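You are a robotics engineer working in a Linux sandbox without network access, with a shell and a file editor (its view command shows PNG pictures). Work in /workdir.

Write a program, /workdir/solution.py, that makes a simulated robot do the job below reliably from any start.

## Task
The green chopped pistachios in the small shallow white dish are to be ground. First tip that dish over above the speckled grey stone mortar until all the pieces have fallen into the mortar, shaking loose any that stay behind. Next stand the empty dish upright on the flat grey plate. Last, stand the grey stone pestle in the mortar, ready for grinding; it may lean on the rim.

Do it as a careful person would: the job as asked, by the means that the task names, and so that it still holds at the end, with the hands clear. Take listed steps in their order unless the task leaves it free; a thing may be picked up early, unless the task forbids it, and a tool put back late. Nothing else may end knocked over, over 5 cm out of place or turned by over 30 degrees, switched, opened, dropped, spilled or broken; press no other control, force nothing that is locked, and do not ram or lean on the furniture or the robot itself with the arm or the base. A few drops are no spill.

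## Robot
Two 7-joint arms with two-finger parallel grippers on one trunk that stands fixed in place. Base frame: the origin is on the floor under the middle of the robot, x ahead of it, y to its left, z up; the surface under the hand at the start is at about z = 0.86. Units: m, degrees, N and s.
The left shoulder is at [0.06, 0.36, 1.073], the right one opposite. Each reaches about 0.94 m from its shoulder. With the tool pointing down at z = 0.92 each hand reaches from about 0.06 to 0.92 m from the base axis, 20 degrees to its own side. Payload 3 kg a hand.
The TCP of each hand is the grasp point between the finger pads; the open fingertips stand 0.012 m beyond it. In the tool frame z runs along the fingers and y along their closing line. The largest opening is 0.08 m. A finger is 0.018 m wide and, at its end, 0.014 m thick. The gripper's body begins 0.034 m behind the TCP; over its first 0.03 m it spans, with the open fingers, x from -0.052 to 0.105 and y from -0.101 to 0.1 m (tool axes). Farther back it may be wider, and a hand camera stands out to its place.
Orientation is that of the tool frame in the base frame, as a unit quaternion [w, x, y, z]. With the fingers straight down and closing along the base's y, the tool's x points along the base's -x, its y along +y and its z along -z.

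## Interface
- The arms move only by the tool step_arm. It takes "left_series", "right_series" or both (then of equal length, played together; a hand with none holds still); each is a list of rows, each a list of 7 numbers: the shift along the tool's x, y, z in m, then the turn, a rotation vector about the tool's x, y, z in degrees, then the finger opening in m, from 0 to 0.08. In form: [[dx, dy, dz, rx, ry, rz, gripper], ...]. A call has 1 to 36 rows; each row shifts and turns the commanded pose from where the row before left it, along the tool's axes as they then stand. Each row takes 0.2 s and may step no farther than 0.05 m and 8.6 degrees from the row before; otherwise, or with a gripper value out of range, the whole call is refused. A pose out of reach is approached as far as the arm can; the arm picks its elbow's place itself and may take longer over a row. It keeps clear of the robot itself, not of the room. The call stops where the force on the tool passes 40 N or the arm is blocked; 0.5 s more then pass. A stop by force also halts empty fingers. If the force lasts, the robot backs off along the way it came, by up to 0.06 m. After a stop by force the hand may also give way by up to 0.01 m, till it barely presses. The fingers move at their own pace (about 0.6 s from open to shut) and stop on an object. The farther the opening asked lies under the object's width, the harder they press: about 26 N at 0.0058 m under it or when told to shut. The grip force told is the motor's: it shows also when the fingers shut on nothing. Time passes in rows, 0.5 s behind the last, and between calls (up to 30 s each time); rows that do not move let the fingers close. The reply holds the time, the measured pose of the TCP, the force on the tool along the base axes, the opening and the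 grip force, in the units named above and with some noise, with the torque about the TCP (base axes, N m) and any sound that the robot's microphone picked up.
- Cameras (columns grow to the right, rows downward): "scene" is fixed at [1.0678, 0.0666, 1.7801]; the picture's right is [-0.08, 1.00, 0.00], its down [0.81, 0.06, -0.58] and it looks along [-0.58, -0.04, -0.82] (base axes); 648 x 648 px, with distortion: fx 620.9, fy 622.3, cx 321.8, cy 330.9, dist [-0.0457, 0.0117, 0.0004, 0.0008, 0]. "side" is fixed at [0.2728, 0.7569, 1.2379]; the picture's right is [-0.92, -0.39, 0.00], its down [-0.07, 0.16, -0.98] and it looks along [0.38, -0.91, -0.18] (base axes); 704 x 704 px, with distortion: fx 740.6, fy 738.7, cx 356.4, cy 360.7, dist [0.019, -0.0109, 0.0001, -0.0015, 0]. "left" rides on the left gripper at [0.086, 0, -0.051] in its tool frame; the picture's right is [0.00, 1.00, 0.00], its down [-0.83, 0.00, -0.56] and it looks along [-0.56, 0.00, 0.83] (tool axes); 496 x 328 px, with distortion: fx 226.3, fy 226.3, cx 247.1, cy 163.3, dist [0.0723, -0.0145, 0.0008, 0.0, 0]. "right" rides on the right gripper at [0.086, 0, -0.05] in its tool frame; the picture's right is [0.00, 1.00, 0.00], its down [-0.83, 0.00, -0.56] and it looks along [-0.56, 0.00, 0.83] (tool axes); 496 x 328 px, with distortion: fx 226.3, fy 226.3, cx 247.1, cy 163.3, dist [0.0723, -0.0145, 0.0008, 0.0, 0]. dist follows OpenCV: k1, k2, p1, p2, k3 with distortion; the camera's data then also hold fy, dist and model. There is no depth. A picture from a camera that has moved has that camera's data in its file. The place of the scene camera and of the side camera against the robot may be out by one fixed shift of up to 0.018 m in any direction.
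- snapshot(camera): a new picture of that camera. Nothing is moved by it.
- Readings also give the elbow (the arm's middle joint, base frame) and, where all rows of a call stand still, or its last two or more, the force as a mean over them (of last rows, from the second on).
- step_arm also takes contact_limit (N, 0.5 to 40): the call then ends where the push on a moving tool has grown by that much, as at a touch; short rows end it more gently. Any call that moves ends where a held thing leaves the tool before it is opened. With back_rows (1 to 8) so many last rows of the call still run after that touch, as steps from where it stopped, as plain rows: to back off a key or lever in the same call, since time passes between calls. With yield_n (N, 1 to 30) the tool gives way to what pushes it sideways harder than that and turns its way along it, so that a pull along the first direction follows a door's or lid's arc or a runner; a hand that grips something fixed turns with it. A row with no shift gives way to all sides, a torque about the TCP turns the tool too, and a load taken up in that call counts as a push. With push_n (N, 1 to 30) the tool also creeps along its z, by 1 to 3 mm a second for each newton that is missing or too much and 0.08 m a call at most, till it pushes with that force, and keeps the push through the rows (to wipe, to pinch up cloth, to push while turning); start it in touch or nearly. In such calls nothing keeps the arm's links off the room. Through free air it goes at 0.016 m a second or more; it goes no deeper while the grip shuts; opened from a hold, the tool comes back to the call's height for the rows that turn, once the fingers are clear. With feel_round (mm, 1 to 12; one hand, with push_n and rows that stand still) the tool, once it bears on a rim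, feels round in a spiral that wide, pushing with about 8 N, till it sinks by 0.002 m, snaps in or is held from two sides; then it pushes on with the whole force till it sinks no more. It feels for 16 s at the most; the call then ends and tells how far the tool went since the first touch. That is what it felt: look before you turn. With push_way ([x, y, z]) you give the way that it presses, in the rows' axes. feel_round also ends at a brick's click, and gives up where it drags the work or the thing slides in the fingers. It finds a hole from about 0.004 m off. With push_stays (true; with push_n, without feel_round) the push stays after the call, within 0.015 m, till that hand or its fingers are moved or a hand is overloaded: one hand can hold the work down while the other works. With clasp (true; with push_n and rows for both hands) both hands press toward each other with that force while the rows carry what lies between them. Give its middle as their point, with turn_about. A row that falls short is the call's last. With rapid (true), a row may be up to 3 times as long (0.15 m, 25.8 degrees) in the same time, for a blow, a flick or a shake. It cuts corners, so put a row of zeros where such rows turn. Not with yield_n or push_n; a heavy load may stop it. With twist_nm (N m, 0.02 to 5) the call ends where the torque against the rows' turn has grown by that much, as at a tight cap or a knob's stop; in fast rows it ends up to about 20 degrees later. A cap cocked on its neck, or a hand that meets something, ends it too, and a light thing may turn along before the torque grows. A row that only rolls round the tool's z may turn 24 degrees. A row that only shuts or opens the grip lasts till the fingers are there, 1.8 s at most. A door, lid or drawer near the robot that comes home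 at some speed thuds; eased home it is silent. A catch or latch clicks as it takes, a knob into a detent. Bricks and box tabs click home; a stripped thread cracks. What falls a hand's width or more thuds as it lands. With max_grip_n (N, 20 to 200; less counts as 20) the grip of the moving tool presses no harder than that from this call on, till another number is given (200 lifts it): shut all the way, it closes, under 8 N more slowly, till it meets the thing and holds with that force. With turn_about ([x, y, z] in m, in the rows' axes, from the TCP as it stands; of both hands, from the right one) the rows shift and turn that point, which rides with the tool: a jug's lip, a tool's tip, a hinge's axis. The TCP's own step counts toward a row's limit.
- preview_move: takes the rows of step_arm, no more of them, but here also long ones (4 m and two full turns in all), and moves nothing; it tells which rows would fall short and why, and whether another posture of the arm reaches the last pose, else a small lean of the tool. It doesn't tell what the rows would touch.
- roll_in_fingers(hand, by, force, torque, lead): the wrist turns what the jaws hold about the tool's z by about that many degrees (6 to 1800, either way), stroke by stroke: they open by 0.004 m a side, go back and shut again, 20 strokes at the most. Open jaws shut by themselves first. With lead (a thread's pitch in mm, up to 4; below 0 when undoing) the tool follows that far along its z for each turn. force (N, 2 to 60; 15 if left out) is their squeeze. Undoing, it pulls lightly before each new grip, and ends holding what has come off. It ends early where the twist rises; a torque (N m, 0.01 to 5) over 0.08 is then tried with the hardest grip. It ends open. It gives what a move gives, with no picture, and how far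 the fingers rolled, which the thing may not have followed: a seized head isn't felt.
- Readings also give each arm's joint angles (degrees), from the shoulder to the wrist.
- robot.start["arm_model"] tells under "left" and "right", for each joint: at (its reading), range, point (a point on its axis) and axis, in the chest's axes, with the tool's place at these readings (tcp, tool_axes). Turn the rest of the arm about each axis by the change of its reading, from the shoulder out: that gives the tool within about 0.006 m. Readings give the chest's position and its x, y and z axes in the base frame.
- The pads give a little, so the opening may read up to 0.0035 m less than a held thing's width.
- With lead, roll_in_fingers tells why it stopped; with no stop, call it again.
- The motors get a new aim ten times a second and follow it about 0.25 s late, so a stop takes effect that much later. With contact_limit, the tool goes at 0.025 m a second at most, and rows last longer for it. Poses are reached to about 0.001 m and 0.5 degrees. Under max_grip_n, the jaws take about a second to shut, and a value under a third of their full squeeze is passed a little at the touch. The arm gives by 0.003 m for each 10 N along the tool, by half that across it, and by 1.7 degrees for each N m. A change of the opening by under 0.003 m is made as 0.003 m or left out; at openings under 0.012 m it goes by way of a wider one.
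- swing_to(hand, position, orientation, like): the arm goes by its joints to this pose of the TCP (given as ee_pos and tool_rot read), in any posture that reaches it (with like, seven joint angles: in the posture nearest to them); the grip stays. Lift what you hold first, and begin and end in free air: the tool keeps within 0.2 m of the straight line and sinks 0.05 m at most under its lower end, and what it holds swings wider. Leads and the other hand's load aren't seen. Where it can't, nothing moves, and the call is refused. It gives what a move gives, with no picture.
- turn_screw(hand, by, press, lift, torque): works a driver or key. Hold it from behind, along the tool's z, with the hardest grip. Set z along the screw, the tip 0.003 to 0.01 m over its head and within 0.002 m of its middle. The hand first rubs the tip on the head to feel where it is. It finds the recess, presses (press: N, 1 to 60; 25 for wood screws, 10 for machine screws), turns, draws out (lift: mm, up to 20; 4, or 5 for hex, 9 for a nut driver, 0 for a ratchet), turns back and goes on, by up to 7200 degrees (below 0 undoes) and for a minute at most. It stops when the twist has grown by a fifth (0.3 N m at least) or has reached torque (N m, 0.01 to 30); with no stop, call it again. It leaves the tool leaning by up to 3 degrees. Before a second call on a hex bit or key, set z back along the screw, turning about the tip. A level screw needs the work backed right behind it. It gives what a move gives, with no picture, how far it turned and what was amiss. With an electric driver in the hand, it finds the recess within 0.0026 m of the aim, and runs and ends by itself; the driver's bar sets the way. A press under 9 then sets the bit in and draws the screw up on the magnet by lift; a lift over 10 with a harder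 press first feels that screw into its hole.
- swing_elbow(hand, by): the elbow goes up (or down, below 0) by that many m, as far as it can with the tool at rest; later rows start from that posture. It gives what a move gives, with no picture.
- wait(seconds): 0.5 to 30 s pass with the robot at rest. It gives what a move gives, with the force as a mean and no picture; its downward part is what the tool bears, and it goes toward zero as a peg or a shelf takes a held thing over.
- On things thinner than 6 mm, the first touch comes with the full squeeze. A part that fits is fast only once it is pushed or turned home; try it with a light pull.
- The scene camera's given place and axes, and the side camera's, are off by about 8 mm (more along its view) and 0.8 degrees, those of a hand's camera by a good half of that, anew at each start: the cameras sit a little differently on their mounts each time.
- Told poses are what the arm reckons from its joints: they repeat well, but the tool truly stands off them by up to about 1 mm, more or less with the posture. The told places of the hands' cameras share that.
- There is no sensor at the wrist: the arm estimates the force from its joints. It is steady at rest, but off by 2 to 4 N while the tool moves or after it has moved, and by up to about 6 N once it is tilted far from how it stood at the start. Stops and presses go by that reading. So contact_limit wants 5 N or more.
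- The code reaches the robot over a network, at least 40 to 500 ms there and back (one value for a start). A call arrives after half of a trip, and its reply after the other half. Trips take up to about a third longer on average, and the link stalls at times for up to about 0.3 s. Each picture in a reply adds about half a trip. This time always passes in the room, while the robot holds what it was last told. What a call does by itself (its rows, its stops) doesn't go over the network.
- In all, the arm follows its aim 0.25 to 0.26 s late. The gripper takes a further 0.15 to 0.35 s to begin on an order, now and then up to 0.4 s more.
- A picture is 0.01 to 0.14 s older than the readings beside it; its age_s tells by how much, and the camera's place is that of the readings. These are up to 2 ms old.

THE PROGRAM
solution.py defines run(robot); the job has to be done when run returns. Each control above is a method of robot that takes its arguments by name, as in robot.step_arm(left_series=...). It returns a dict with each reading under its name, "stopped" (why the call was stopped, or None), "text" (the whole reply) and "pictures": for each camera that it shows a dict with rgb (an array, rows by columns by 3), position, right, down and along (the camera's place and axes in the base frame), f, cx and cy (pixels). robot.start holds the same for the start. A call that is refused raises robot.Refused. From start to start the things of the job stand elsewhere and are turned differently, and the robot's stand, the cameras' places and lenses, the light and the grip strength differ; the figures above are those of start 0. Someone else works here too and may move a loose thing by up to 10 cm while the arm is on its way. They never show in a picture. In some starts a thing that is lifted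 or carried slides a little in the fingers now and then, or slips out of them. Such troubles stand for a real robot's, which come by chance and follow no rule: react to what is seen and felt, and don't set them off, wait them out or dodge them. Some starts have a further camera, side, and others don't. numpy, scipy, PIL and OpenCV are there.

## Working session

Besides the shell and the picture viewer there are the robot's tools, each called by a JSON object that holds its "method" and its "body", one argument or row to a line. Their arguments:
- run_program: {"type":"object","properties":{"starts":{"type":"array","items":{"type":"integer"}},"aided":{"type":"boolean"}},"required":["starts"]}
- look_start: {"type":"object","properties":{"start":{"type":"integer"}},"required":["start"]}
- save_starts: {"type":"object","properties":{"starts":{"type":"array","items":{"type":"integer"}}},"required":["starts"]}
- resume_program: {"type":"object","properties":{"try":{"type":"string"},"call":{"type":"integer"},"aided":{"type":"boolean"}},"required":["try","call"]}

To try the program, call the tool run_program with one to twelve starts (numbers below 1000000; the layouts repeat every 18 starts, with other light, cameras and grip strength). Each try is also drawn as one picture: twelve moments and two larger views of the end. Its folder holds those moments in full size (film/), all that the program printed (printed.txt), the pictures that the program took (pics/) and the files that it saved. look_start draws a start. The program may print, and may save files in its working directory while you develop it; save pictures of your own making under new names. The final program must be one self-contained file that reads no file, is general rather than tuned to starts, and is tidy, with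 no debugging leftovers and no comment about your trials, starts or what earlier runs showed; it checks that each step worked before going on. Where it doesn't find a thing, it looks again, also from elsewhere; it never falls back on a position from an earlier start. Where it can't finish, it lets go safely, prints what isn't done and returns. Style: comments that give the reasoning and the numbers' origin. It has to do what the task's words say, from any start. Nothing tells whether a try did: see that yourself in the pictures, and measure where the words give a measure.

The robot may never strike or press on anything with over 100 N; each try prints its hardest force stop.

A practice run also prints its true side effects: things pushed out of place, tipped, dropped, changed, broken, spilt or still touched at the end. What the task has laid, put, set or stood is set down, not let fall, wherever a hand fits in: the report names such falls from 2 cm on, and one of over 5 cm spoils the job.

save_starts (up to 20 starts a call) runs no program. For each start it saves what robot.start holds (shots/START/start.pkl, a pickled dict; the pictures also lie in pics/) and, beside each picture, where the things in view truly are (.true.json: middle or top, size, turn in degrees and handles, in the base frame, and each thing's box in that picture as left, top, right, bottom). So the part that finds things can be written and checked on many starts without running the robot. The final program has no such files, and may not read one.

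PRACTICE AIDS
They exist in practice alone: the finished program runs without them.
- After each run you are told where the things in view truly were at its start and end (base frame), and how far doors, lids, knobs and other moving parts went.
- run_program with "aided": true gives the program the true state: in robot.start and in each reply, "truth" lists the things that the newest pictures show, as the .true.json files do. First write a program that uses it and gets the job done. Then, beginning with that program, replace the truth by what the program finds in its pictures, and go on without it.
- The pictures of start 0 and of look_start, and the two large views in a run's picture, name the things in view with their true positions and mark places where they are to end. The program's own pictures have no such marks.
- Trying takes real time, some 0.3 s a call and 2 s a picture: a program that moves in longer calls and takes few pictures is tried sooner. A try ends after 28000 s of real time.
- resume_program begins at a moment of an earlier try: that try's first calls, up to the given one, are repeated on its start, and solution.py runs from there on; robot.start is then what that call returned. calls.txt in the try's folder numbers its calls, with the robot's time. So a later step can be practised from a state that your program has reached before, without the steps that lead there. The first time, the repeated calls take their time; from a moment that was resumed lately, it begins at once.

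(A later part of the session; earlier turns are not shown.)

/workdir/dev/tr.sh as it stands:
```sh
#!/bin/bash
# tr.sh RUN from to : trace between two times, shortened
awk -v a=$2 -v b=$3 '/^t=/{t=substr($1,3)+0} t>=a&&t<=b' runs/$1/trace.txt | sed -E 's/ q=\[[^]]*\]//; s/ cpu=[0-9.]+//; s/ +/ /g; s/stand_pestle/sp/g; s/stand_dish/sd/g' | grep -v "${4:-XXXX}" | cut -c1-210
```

{"method": "run_program", "body": {
  "starts": [116,117,118,119,120,121,122,123,124,125],
  "aided": true
}}

```text
start 116: the program ran to its end; ended at 126 s after 94 calls; force stops 0; side effects: none; picture: runs/053_start116/film.png
truly, at the start (base frame, m): dish of chopped pistachios middle [0.727, 0.062, 0.875], turned 16.0 degrees; mortar middle [0.565, -0.019, 0.905], turned 82.0 degrees; side plate middle [0.558, -0.267, 0.87], turned -122.0 degrees; pestle middle [0.583, 0.19, 0.879], turned -17.0 degrees; mortar top [0.565, -0.019, 0.884], turned 82.0 degrees; mixing bowl middle [0.9, -0.35, 0.919], turned -90.0 degrees; pinch bowl middle [0.863, -0.161, 0.881], turned -90.0 degrees
truly, at the end (base frame, m): dish of chopped pistachios middle [0.556, -0.265, 0.881], turned -10.0 degrees; mortar middle [0.565, -0.019, 0.905], turned 82.0 degrees; side plate middle [0.558, -0.267, 0.87], turned -122.0 degrees; pestle middle [0.546, 0.011, 0.957], turned -60.0 degrees; mortar top [0.565, -0.019, 0.884], turned 82.0 degrees; mixing bowl middle [0.9, -0.35, 0.919], turned -90.0 degrees; pinch bowl middle [0.863, -0.161, 0.881], turned -90.0 degrees
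truly, parts that move: utensil drawer slides from 0 (shut) to 340 (open) mm: 0 at the start, 0 to 0 on the way, 0 at the end; kitchen scale tare button slides from 0 (shut) to 2 (open) mm: -0 at the start, -0 to -0 on the way, -0 at the end
t=60.0 the pestle is no longer where it was.
t=124.6 The job is done.
pestle lean 19 radial 36

start 117: the program ran to its end; ended at 124 s after 83 calls; force stops 0; side effects: none; picture: runs/053_start117/film.png
truly, at the start (base frame, m): dish of chopped pistachios middle [0.818, 0.084, 0.875], turned 0.0 degrees; mortar middle [0.536, 0.036, 0.905], turned 77.0 degrees; side plate middle [0.575, -0.351, 0.87], turned 24.0 degrees; pestle middle [0.551, 0.351, 0.879], turned 52.0 degrees; mortar top [0.536, 0.036, 0.884], turned 77.0 degrees
truly, at the end (base frame, m): dish of chopped pistachios middle [0.576, -0.352, 0.881], turned -75.0 degrees; mortar middle [0.536, 0.036, 0.905], turned 77.0 degrees; side plate middle [0.575, -0.351, 0.87], turned 24.0 degrees; pestle middle [0.575, 0.045, 0.954], turned -164.0 degrees; mortar top [0.536, 0.036, 0.884], turned 77.0 degrees
truly, parts that move: utensil drawer slides from 0 (shut) to 340 (open) mm: 0 at the start, 0 to 0 on the way, 0 at the end
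t=121.8 The job is done.
pestle lean 27 radial 40

start 118: the program ran to its end; ended at 175 s after 130 calls; force stops 0; side effects: something was spilt; picture: runs/053_start118/film.png
truly, at the start (base frame, m): dish of chopped pistachios middle [0.922, 0.275, 0.875], turned -134.0 degrees; mortar middle [0.543, -0.009, 0.905], turned 126.0 degrees; side plate middle [0.572, -0.285, 0.87], turned -156.0 degrees; pestle middle [0.694, 0.042, 0.879], turned 91.0 degrees; mortar top [0.543, -0.009, 0.884], turned 126.0 degrees
truly, at the end (base frame, m): dish of chopped pistachios middle [0.574, -0.289, 0.881], turned -141.0 degrees; mortar middle [0.543, -0.009, 0.905], turned 126.0 degrees; side plate middle [0.572, -0.285, 0.87], turned -156.0 degrees; pestle middle [0.543, -0.045, 0.956], turned 90.0 degrees; mortar top [0.543, -0.009, 0.884], turned 126.0 degrees
truly, parts that move: kitchen scale tare button slides from 0 (shut) to 2 (open) mm: -0 at the start, -0 to -0 on the way, -0 at the end; utensil drawer slides from 0 (shut) to 340 (open) mm: 0 at the start, 0 to 0 on the way, 0 at the end
t=21.6 the dish has shifted in the fingers.
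t=85.6 the pestle is no longer where it was.
t=104.0 the left arm stopped: stopped in row 15 (left hand): the held thing left the tool.
t=124.0 the left arm stopped: stopped in row 21 (left hand): the held thing left the tool.
t=172.6 The job is done.
pestle lean 22 radial 36

start 119: the program ran to its end; ended at 168 s after 116 calls; force stops 0; side effects: none; picture: runs/053_start119/film.png
truly, at the start (base frame, m): dish of chopped pistachios middle [0.861, 0.221, 0.875], turned -135.0 degrees; mortar middle [0.686, 0.021, 0.905], turned 170.0 degrees; side plate middle [0.611, -0.3, 0.87], turned 88.0 degrees; pestle middle [0.692, 0.172, 0.879], turned 168.0 degrees; mortar top [0.686, 0.021, 0.884], turned 170.0 degrees
truly, at the end (base frame, m): dish of chopped pistachios middle [0.61, -0.301, 0.881], turned 170.0 degrees; mortar middle [0.686, 0.021, 0.905], turned 170.0 degrees; side plate middle [0.611, -0.3, 0.87], turned 88.0 degrees; pestle middle [0.696, 0.059, 0.953], turned -105.0 degrees; mortar top [0.686, 0.021, 0.884], turned 170.0 degrees
truly, parts that move: kitchen scale tare button slides from 0 (shut) to 2 (open) mm: -0 at the start, -0 to -0 on the way, -0 at the end; utensil drawer slides from 0 (shut) to 340 (open) mm: 0 at the start, 0 to 0 on the way, 0 at the end
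t=96.7 the pestle has slipped out.
t=166.2 The job is done.
pestle lean 29 radial 39

start 120: the program ran to its end; ended at 121 s after 82 calls; force stops 0; side effects: none; picture: runs/053_start120/film.png
truly, at the start (base frame, m): dish of chopped pistachios middle [0.923, 0.226, 0.875], turned 108.0 degrees; mortar middle [0.762, 0.055, 0.905], turned -61.0 degrees; side plate middle [0.598, -0.368, 0.87], turned 101.0 degrees; pestle middle [0.717, 0.338, 0.879], turned -13.0 degrees; mortar top [0.762, 0.055, 0.884], turned -61.0 degrees
truly, at the end (base frame, m): dish of chopped pistachios middle [0.596, -0.367, 0.881], turned 91.0 degrees; mortar middle [0.762, 0.055, 0.905], turned -61.0 degrees; side plate middle [0.598, -0.368, 0.87], turned 101.0 degrees; pestle middle [0.754, 0.036, 0.944], turned 69.0 degrees; mortar top [0.762, 0.055, 0.884], turned -61.0 degrees
truly, parts that move: kitchen scale tare button slides from 0 (shut) to 2 (open) mm: -0 at the start, -0 to -0 on the way, -0 at the end; utensil drawer slides from 0 (shut) to 340 (open) mm: 0 at the start, 0 to 0 on the way, 0 at the end; linen drawer slides from 0 (shut) to 340 (open) mm: 0 at the start, 0 to 0 on the way, 0 at the end
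t=118.5 The job is done.
pestle lean 44 radial 21

start 121: the program ran to its end; ended at 139 s after 93 calls; force stops 0; side effects: none; picture: runs/053_start121/film.png
truly, at the start (base frame, m): dish of chopped pistachios middle [0.801, 0.288, 0.875], turned 100.0 degrees; mortar middle [0.671, 0.025, 0.905], turned -119.0 degrees; side plate middle [0.63, -0.246, 0.87], turned 18.0 degrees; pestle middle [0.603, 0.384, 0.879], turned 120.0 degrees; mortar top [0.671, 0.025, 0.884], turned -119.0 degrees
truly, at the end (base frame, m): dish of chopped pistachios middle [0.615, -0.228, 0.881], turned -18.0 degrees; mortar middle [0.671, 0.025, 0.905], turned -119.0 degrees; side plate middle [0.63, -0.246, 0.87], turned 18.0 degrees; pestle middle [0.691, -0.006, 0.955], turned 126.0 degrees; mortar top [0.671, 0.025, 0.884], turned -119.0 degrees
truly, parts that move: utensil drawer slides from 0 (shut) to 340 (open) mm: 0 at the start, 0 to 0 on the way, 0 at the end; kitchen scale tare button slides from 0 (shut) to 2 (open) mm: -0 at the start, -0 to -0 on the way, -0 at the end
t=61.6 the pestle is no longer where it was.
t=136.1 The job is done.
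pestle lean 24 radial 37

start 122: the program ran to its end; ended at 138 s after 98 calls; force stops 0; side effects: none; picture: runs/053_start122/film.png
truly, at the start (base frame, m): dish of chopped pistachios middle [0.709, 0.114, 0.875], turned -4.0 degrees; mortar middle [0.558, 0.146, 0.905], turned -168.0 degrees; side plate middle [0.537, -0.203, 0.87], turned 105.0 degrees; pestle middle [0.661, 0.326, 0.879], turned -13.0 degrees; mortar top [0.558, 0.146, 0.884], turned -168.0 degrees
truly, at the end (base frame, m): dish of chopped pistachios middle [0.534, -0.201, 0.881], turned 166.0 degrees; mortar middle [0.558, 0.146, 0.905], turned -168.0 degrees; side plate middle [0.537, -0.203, 0.87], turned 105.0 degrees; pestle middle [0.597, 0.135, 0.955], turned 164.0 degrees; mortar top [0.558, 0.146, 0.884], turned -168.0 degrees
truly, parts that move: utensil drawer slides from 0 (shut) to 340 (open) mm: 0 at the start, 0 to 0 on the way, 0 at the end; kitchen scale tare button slides from 0 (shut) to 2 (open) mm: -0 at the start, -0 to -0 on the way, -0 at the end
t=69.3 the left arm stopped: stopped in row 20 (left hand): the held thing left the tool.
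t=88.9 the left arm stopped: stopped in row 21 (left hand): the held thing left the tool.
t=135.9 The job is done.
pinches 0 litter 1.2
pestle lean 24 radial 41

start 123: the program ran to its end; ended at 146 s after 105 calls; force stops 0; side effects: none; picture: runs/053_start123/film.png
truly, at the start (base frame, m): dish of chopped pistachios middle [0.907, 0.287, 0.875], turned -47.0 degrees; mortar middle [0.787, 0.108, 0.905], turned 20.0 degrees; side plate middle [0.601, -0.173, 0.87], turned -136.0 degrees; pestle middle [0.597, 0.374, 0.879], turned 107.0 degrees; mortar top [0.787, 0.108, 0.884], turned 20.0 degrees
truly, at the end (base frame, m): dish of chopped pistachios middle [0.599, -0.173, 0.881], turned -43.0 degrees; mortar middle [0.787, 0.108, 0.905], turned 20.0 degrees; side plate middle [0.601, -0.173, 0.87], turned -135.0 degrees; pestle middle [0.748, 0.119, 0.954], turned -16.0 degrees; mortar top [0.787, 0.108, 0.884], turned 20.0 degrees
truly, parts that move: utensil drawer slides from 0 (shut) to 340 (open) mm: 0 at the start, 0 to 0 on the way, 0 at the end; kitchen scale tare button slides from 0 (shut) to 2 (open) mm: -0 at the start, -0 to -0 on the way, -0 at the end
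t=22.7 the dish has shifted in the fingers.
t=144.2 The job is done.
pestle lean 27 radial 41

start 124: the program ran to its end; ended at 133 s after 92 calls; force stops 0; side effects: none; picture: runs/053_start124/film.png
truly, at the start (base frame, m): dish of chopped pistachios middle [0.769, 0.018, 0.875], turned -91.0 degrees; mortar middle [0.608, 0.159, 0.905], turned -170.0 degrees; side plate middle [0.482, -0.375, 0.87], turned 76.0 degrees; pestle middle [0.722, 0.216, 0.879], turned 95.0 degrees; mortar top [0.608, 0.159, 0.884], turned -170.0 degrees
truly, at the end (base frame, m): dish of chopped pistachios middle [0.477, -0.373, 0.881], turned -148.0 degrees; mortar middle [0.608, 0.159, 0.905], turned -170.0 degrees; side plate middle [0.482, -0.375, 0.87], turned 76.0 degrees; pestle middle [0.643, 0.168, 0.957], turned -164.0 degrees; mortar top [0.608, 0.159, 0.884], turned -170.0 degrees
truly, parts that move: utensil drawer slides from 0 (shut) to 340 (open) mm: 0 at the start, 0 to 0 on the way, 0 at the end; kitchen scale tare button slides from 0 (shut) to 2 (open) mm: -0 at the start, -0 to -0 on the way, -0 at the end
t=58.7 the pestle is no longer where it was.
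t=131.7 The job is done.
pestle lean 19 radial 36

start 125: the program ran to its end; ended at 124 s after 83 calls; force stops 0; side effects: none; picture: runs/053_start125/film.png
truly, at the start (base frame, m): dish of chopped pistachios middle [0.781, 0.105, 0.875], turned 132.0 degrees; mortar middle [0.605, 0.083, 0.905], turned -164.0 degrees; side plate middle [0.547, -0.174, 0.87], turned 100.0 degrees; pestle middle [0.784, 0.28, 0.879], turned 158.0 degrees; mortar top [0.605, 0.083, 0.884], turned -164.0 degrees
truly, at the end (base frame, m): dish of chopped pistachios middle [0.549, -0.175, 0.881], turned 142.0 degrees; mortar middle [0.605, 0.083, 0.905], turned -164.0 degrees; side plate middle [0.547, -0.174, 0.87], turned 100.0 degrees; pestle middle [0.64, 0.093, 0.956], turned -165.0 degrees; mortar top [0.605, 0.083, 0.884], turned -164.0 degrees
truly, parts that move: utensil drawer slides from 0 (shut) to 340 (open) mm: 0 at the start, 0 to 0 on the way, 0 at the end; kitchen scale tare button slides from 0 (shut) to 2 (open) mm: -0 at the start, -0 to -0 on the way, -0 at the end
t=122.6 The job is done.
pestle lean 22 radial 36
```

```bash
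cd /workdir; ls; ls runs | tail -15; wc -l src/*
```

```text
build.sh
crops.py
dev
pics
runs
shots
solution.py
src
start0
summ.py
S_start44
S_start45
S_start46
S_start47
S_start48
S_start49
S_start5
S_start50
S_start51
S_start52
S_start53
S_start6
S_start7
S_start8
S_start9
  162 src/a_head.py
  424 src/b_vision.py
  209 src/c_arm.py
  147 src/d_paths.py
  690 src/e_job.py
 1632 total
```

```bash
cd /workdir; dev/tr.sh 053_start118 10 60 | cut -c1-260; cat runs/053_start118/printed.txt | cut -c1-300 | head -40
```

```text
t=11.4 l grip<take<pour n=1 p=[0.8402, 0.2725, 1.0184] w=0.0182 G=0.1 F=[0.6, -1.1, 0.7] 
 find dish #2 left q=2.22 err=[-0.2 1.5 0. ] p=[0.922 0.277 0.89 ]
t=13.2 l take<pour n=5 p=[0.8696, 0.2761, 0.9275] w=0.0182 G=0.1 F=[-1.3, 0.1, 1.7] 
 find dish #3 left q=1.43 err=[-3.5 2.3 0. ] p=[0.919 0.277 0.89 ]
t=14.3 l take<pour n=1 p=[0.867, 0.2773, 0.9274] w=0.0182 G=0.0 F=[-1.0, -0.2, -0.2] 
t=16.6 l take<pour n=7 p=[0.8775, 0.2772, 0.8889] w=0.0182 G=0.0 F=[-0.1, -1.5, 0.8] 
t=18.9 l grip<take<pour n=1 p=[0.8777, 0.2772, 0.8894] w=0.0044 G=21.2 F=[0.7, -0.8, 0.8] 
t=21.6 l take<pour n=5 p=[0.878, 0.2774, 0.9192] w=0.0042 G=17.3 F=[0.3, 0.2, -0.1] held err=[-0.3 1.3 8.7] tilt=2 
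 held dish #4 q=1.00 err=[ 3. 0.5 -2.8] moved=[-0.4 0. 12. ]
Trying again: the dish has shifted in the fingers.
t=23.0 l set_out<let_go<recover n=1 p=[0.8746, 0.2777, 0.9316] w=0.0042 G=17.9 F=[-0.4, -1.0, -0.6] held err=[ 2.6 -0.2 -2.3] tilt=2 
t=24.9 l let_go<recover n=5 p=[0.8744, 0.2778, 0.9007] w=0.0042 G=17.6 F=[0.5, -1.1, 0.5] held err=[ 2.4 -0.1 -2.2] tilt=2 
t=25.9 l grip<release<let_go<recover n=1 p=[0.8743, 0.2778, 0.9007] w=0.0182 G=0.0 F=[-0.2, -2.1, 0.1] 
t=27.5 l release<let_go<recover n=5 p=[0.8608, 0.277, 0.9482] w=0.0182 G=0.0 F=[0.1, -1.2, 1.7] 
t=29.0 l release<let_go<recover n=4 p=[0.8379, 0.2803, 1.0194] w=0.0182 G=0.0 F=[-0.9, -1.0, -0.6] 
 find dish #5 left q=1.78 err=[0.8 1.3 0. ] p=[0.916 0.279 0.89 ]
t=31.0 l set_out<take<pour n=2 p=[0.8397, 0.2592, 1.0198] w=0.0182 G=0.1 F=[-1.0, 0.4, 1.0] 
t=31.9 l grip<take<pour n=1 p=[0.8398, 0.2592, 1.0195] w=0.0182 G=0.0 F=[-0.6, 0.6, 1.9] 
 find dish #7 left q=1.83 err=[0.5 1.8 0. ] p=[0.916 0.28 0.89 ]
t=33.8 l take<pour n=5 p=[0.8654, 0.2663, 0.9282] w=0.0182 G=0.0 F=[-1.9, -1.0, 0.4] 
 find dish #8 left q=1.91 err=[-1.2 2.3 0. ] p=[0.914 0.28 0.89 ]
t=34.8 l take<pour n=1 p=[0.8641, 0.267, 0.9276] w=0.0182 G=0.1 F=[0.6, -2.6, -0.7] 
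t=37.1 l take<pour n=7 p=[0.8738, 0.2702, 0.889] w=0.0182 G=0.1 F=[0.0, -2.6, 1.0] 
t=39.4 l grip<take<pour n=1 p=[0.8737, 0.27, 0.8896] w=0.0029 G=21.5 F=[-1.2, -0.8, 1.7] 
t=40.6 l grip<better_pinch<take<pour n=1 p=[0.8737, 0.27, 0.8896] w=0.0179 G=0.0 F=[-1.0, -1.0, 1.4] 
t=42.2 l better_pinch<take<pour n=5 p=[0.8727, 0.278, 0.8895] w=0.0179 G=0.1 F=[-1.6, -1.1, 0.9] 
t=44.4 l grip<better_pinch<take<pour n=1 p=[0.873, 0.2787, 0.8893] w=0.0044 G=22.0 F=[-1.1, -1.8, 0.5] 
t=46.0 l take<pour n=5 p=[0.8723, 0.2791, 0.9192] w=0.0044 G=21.7 F=[1.3, -2.0, -0.5] held err=[ 1.1 0.6 -0. ] tilt=0 
 held dish #9 q=1.00 err=[ 1.6 0.6 -1.6] moved=[0.3 0. 1.6]
t=50.0 l set_out<carry<pour n=14 p=[0.5071, -0.0433, 1.0163] w=0.0044 G=22.2 F=[-0.2, 0.0, 0.7] held err=[0.9 1.2 0.4] tilt=2 
 held dish #10 q=1.00 err=[ 0.1 2.1 -0.9] moved=[1.2 0. 2. ]
 find mortar #10 left q=1.60 err=[-0.5 2. 0. ] p=[ 0.543 -0.007 0.86 ]
t=57.0 l pour n=29 p=[0.5774, 0.0257, 1.0848] w=0.0039 G=19.3 F=[-4.3, 1.7, -1.3] held err=[-1.4 0.4 -0.9] tilt=127 
 held dish #11 q=1.00 err=[-2.7 4.3 -1.6] moved=[4.8 0. 0. ]
 pieces #11 0.00
t=59.6 l pour n=8 p=[0.521, -0.0361, 1.0525] w=0.0039 G=19.1 F=[-3.8, 1.3, -0.8] held err=[-2. 4.6 0.2] tilt=69 
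t=21.6 the dish has shifted in the fingers.
t=85.6 the pestle is no longer where it was.
t=104.0 the left arm stopped: stopped in row 15 (left hand): the held thing left the tool.
t=124.0 the left arm stopped: stopped in row 21 (left hand): the held thing left the tool.
t=172.6 The job is done.
pestle lean 22 radial 36
```

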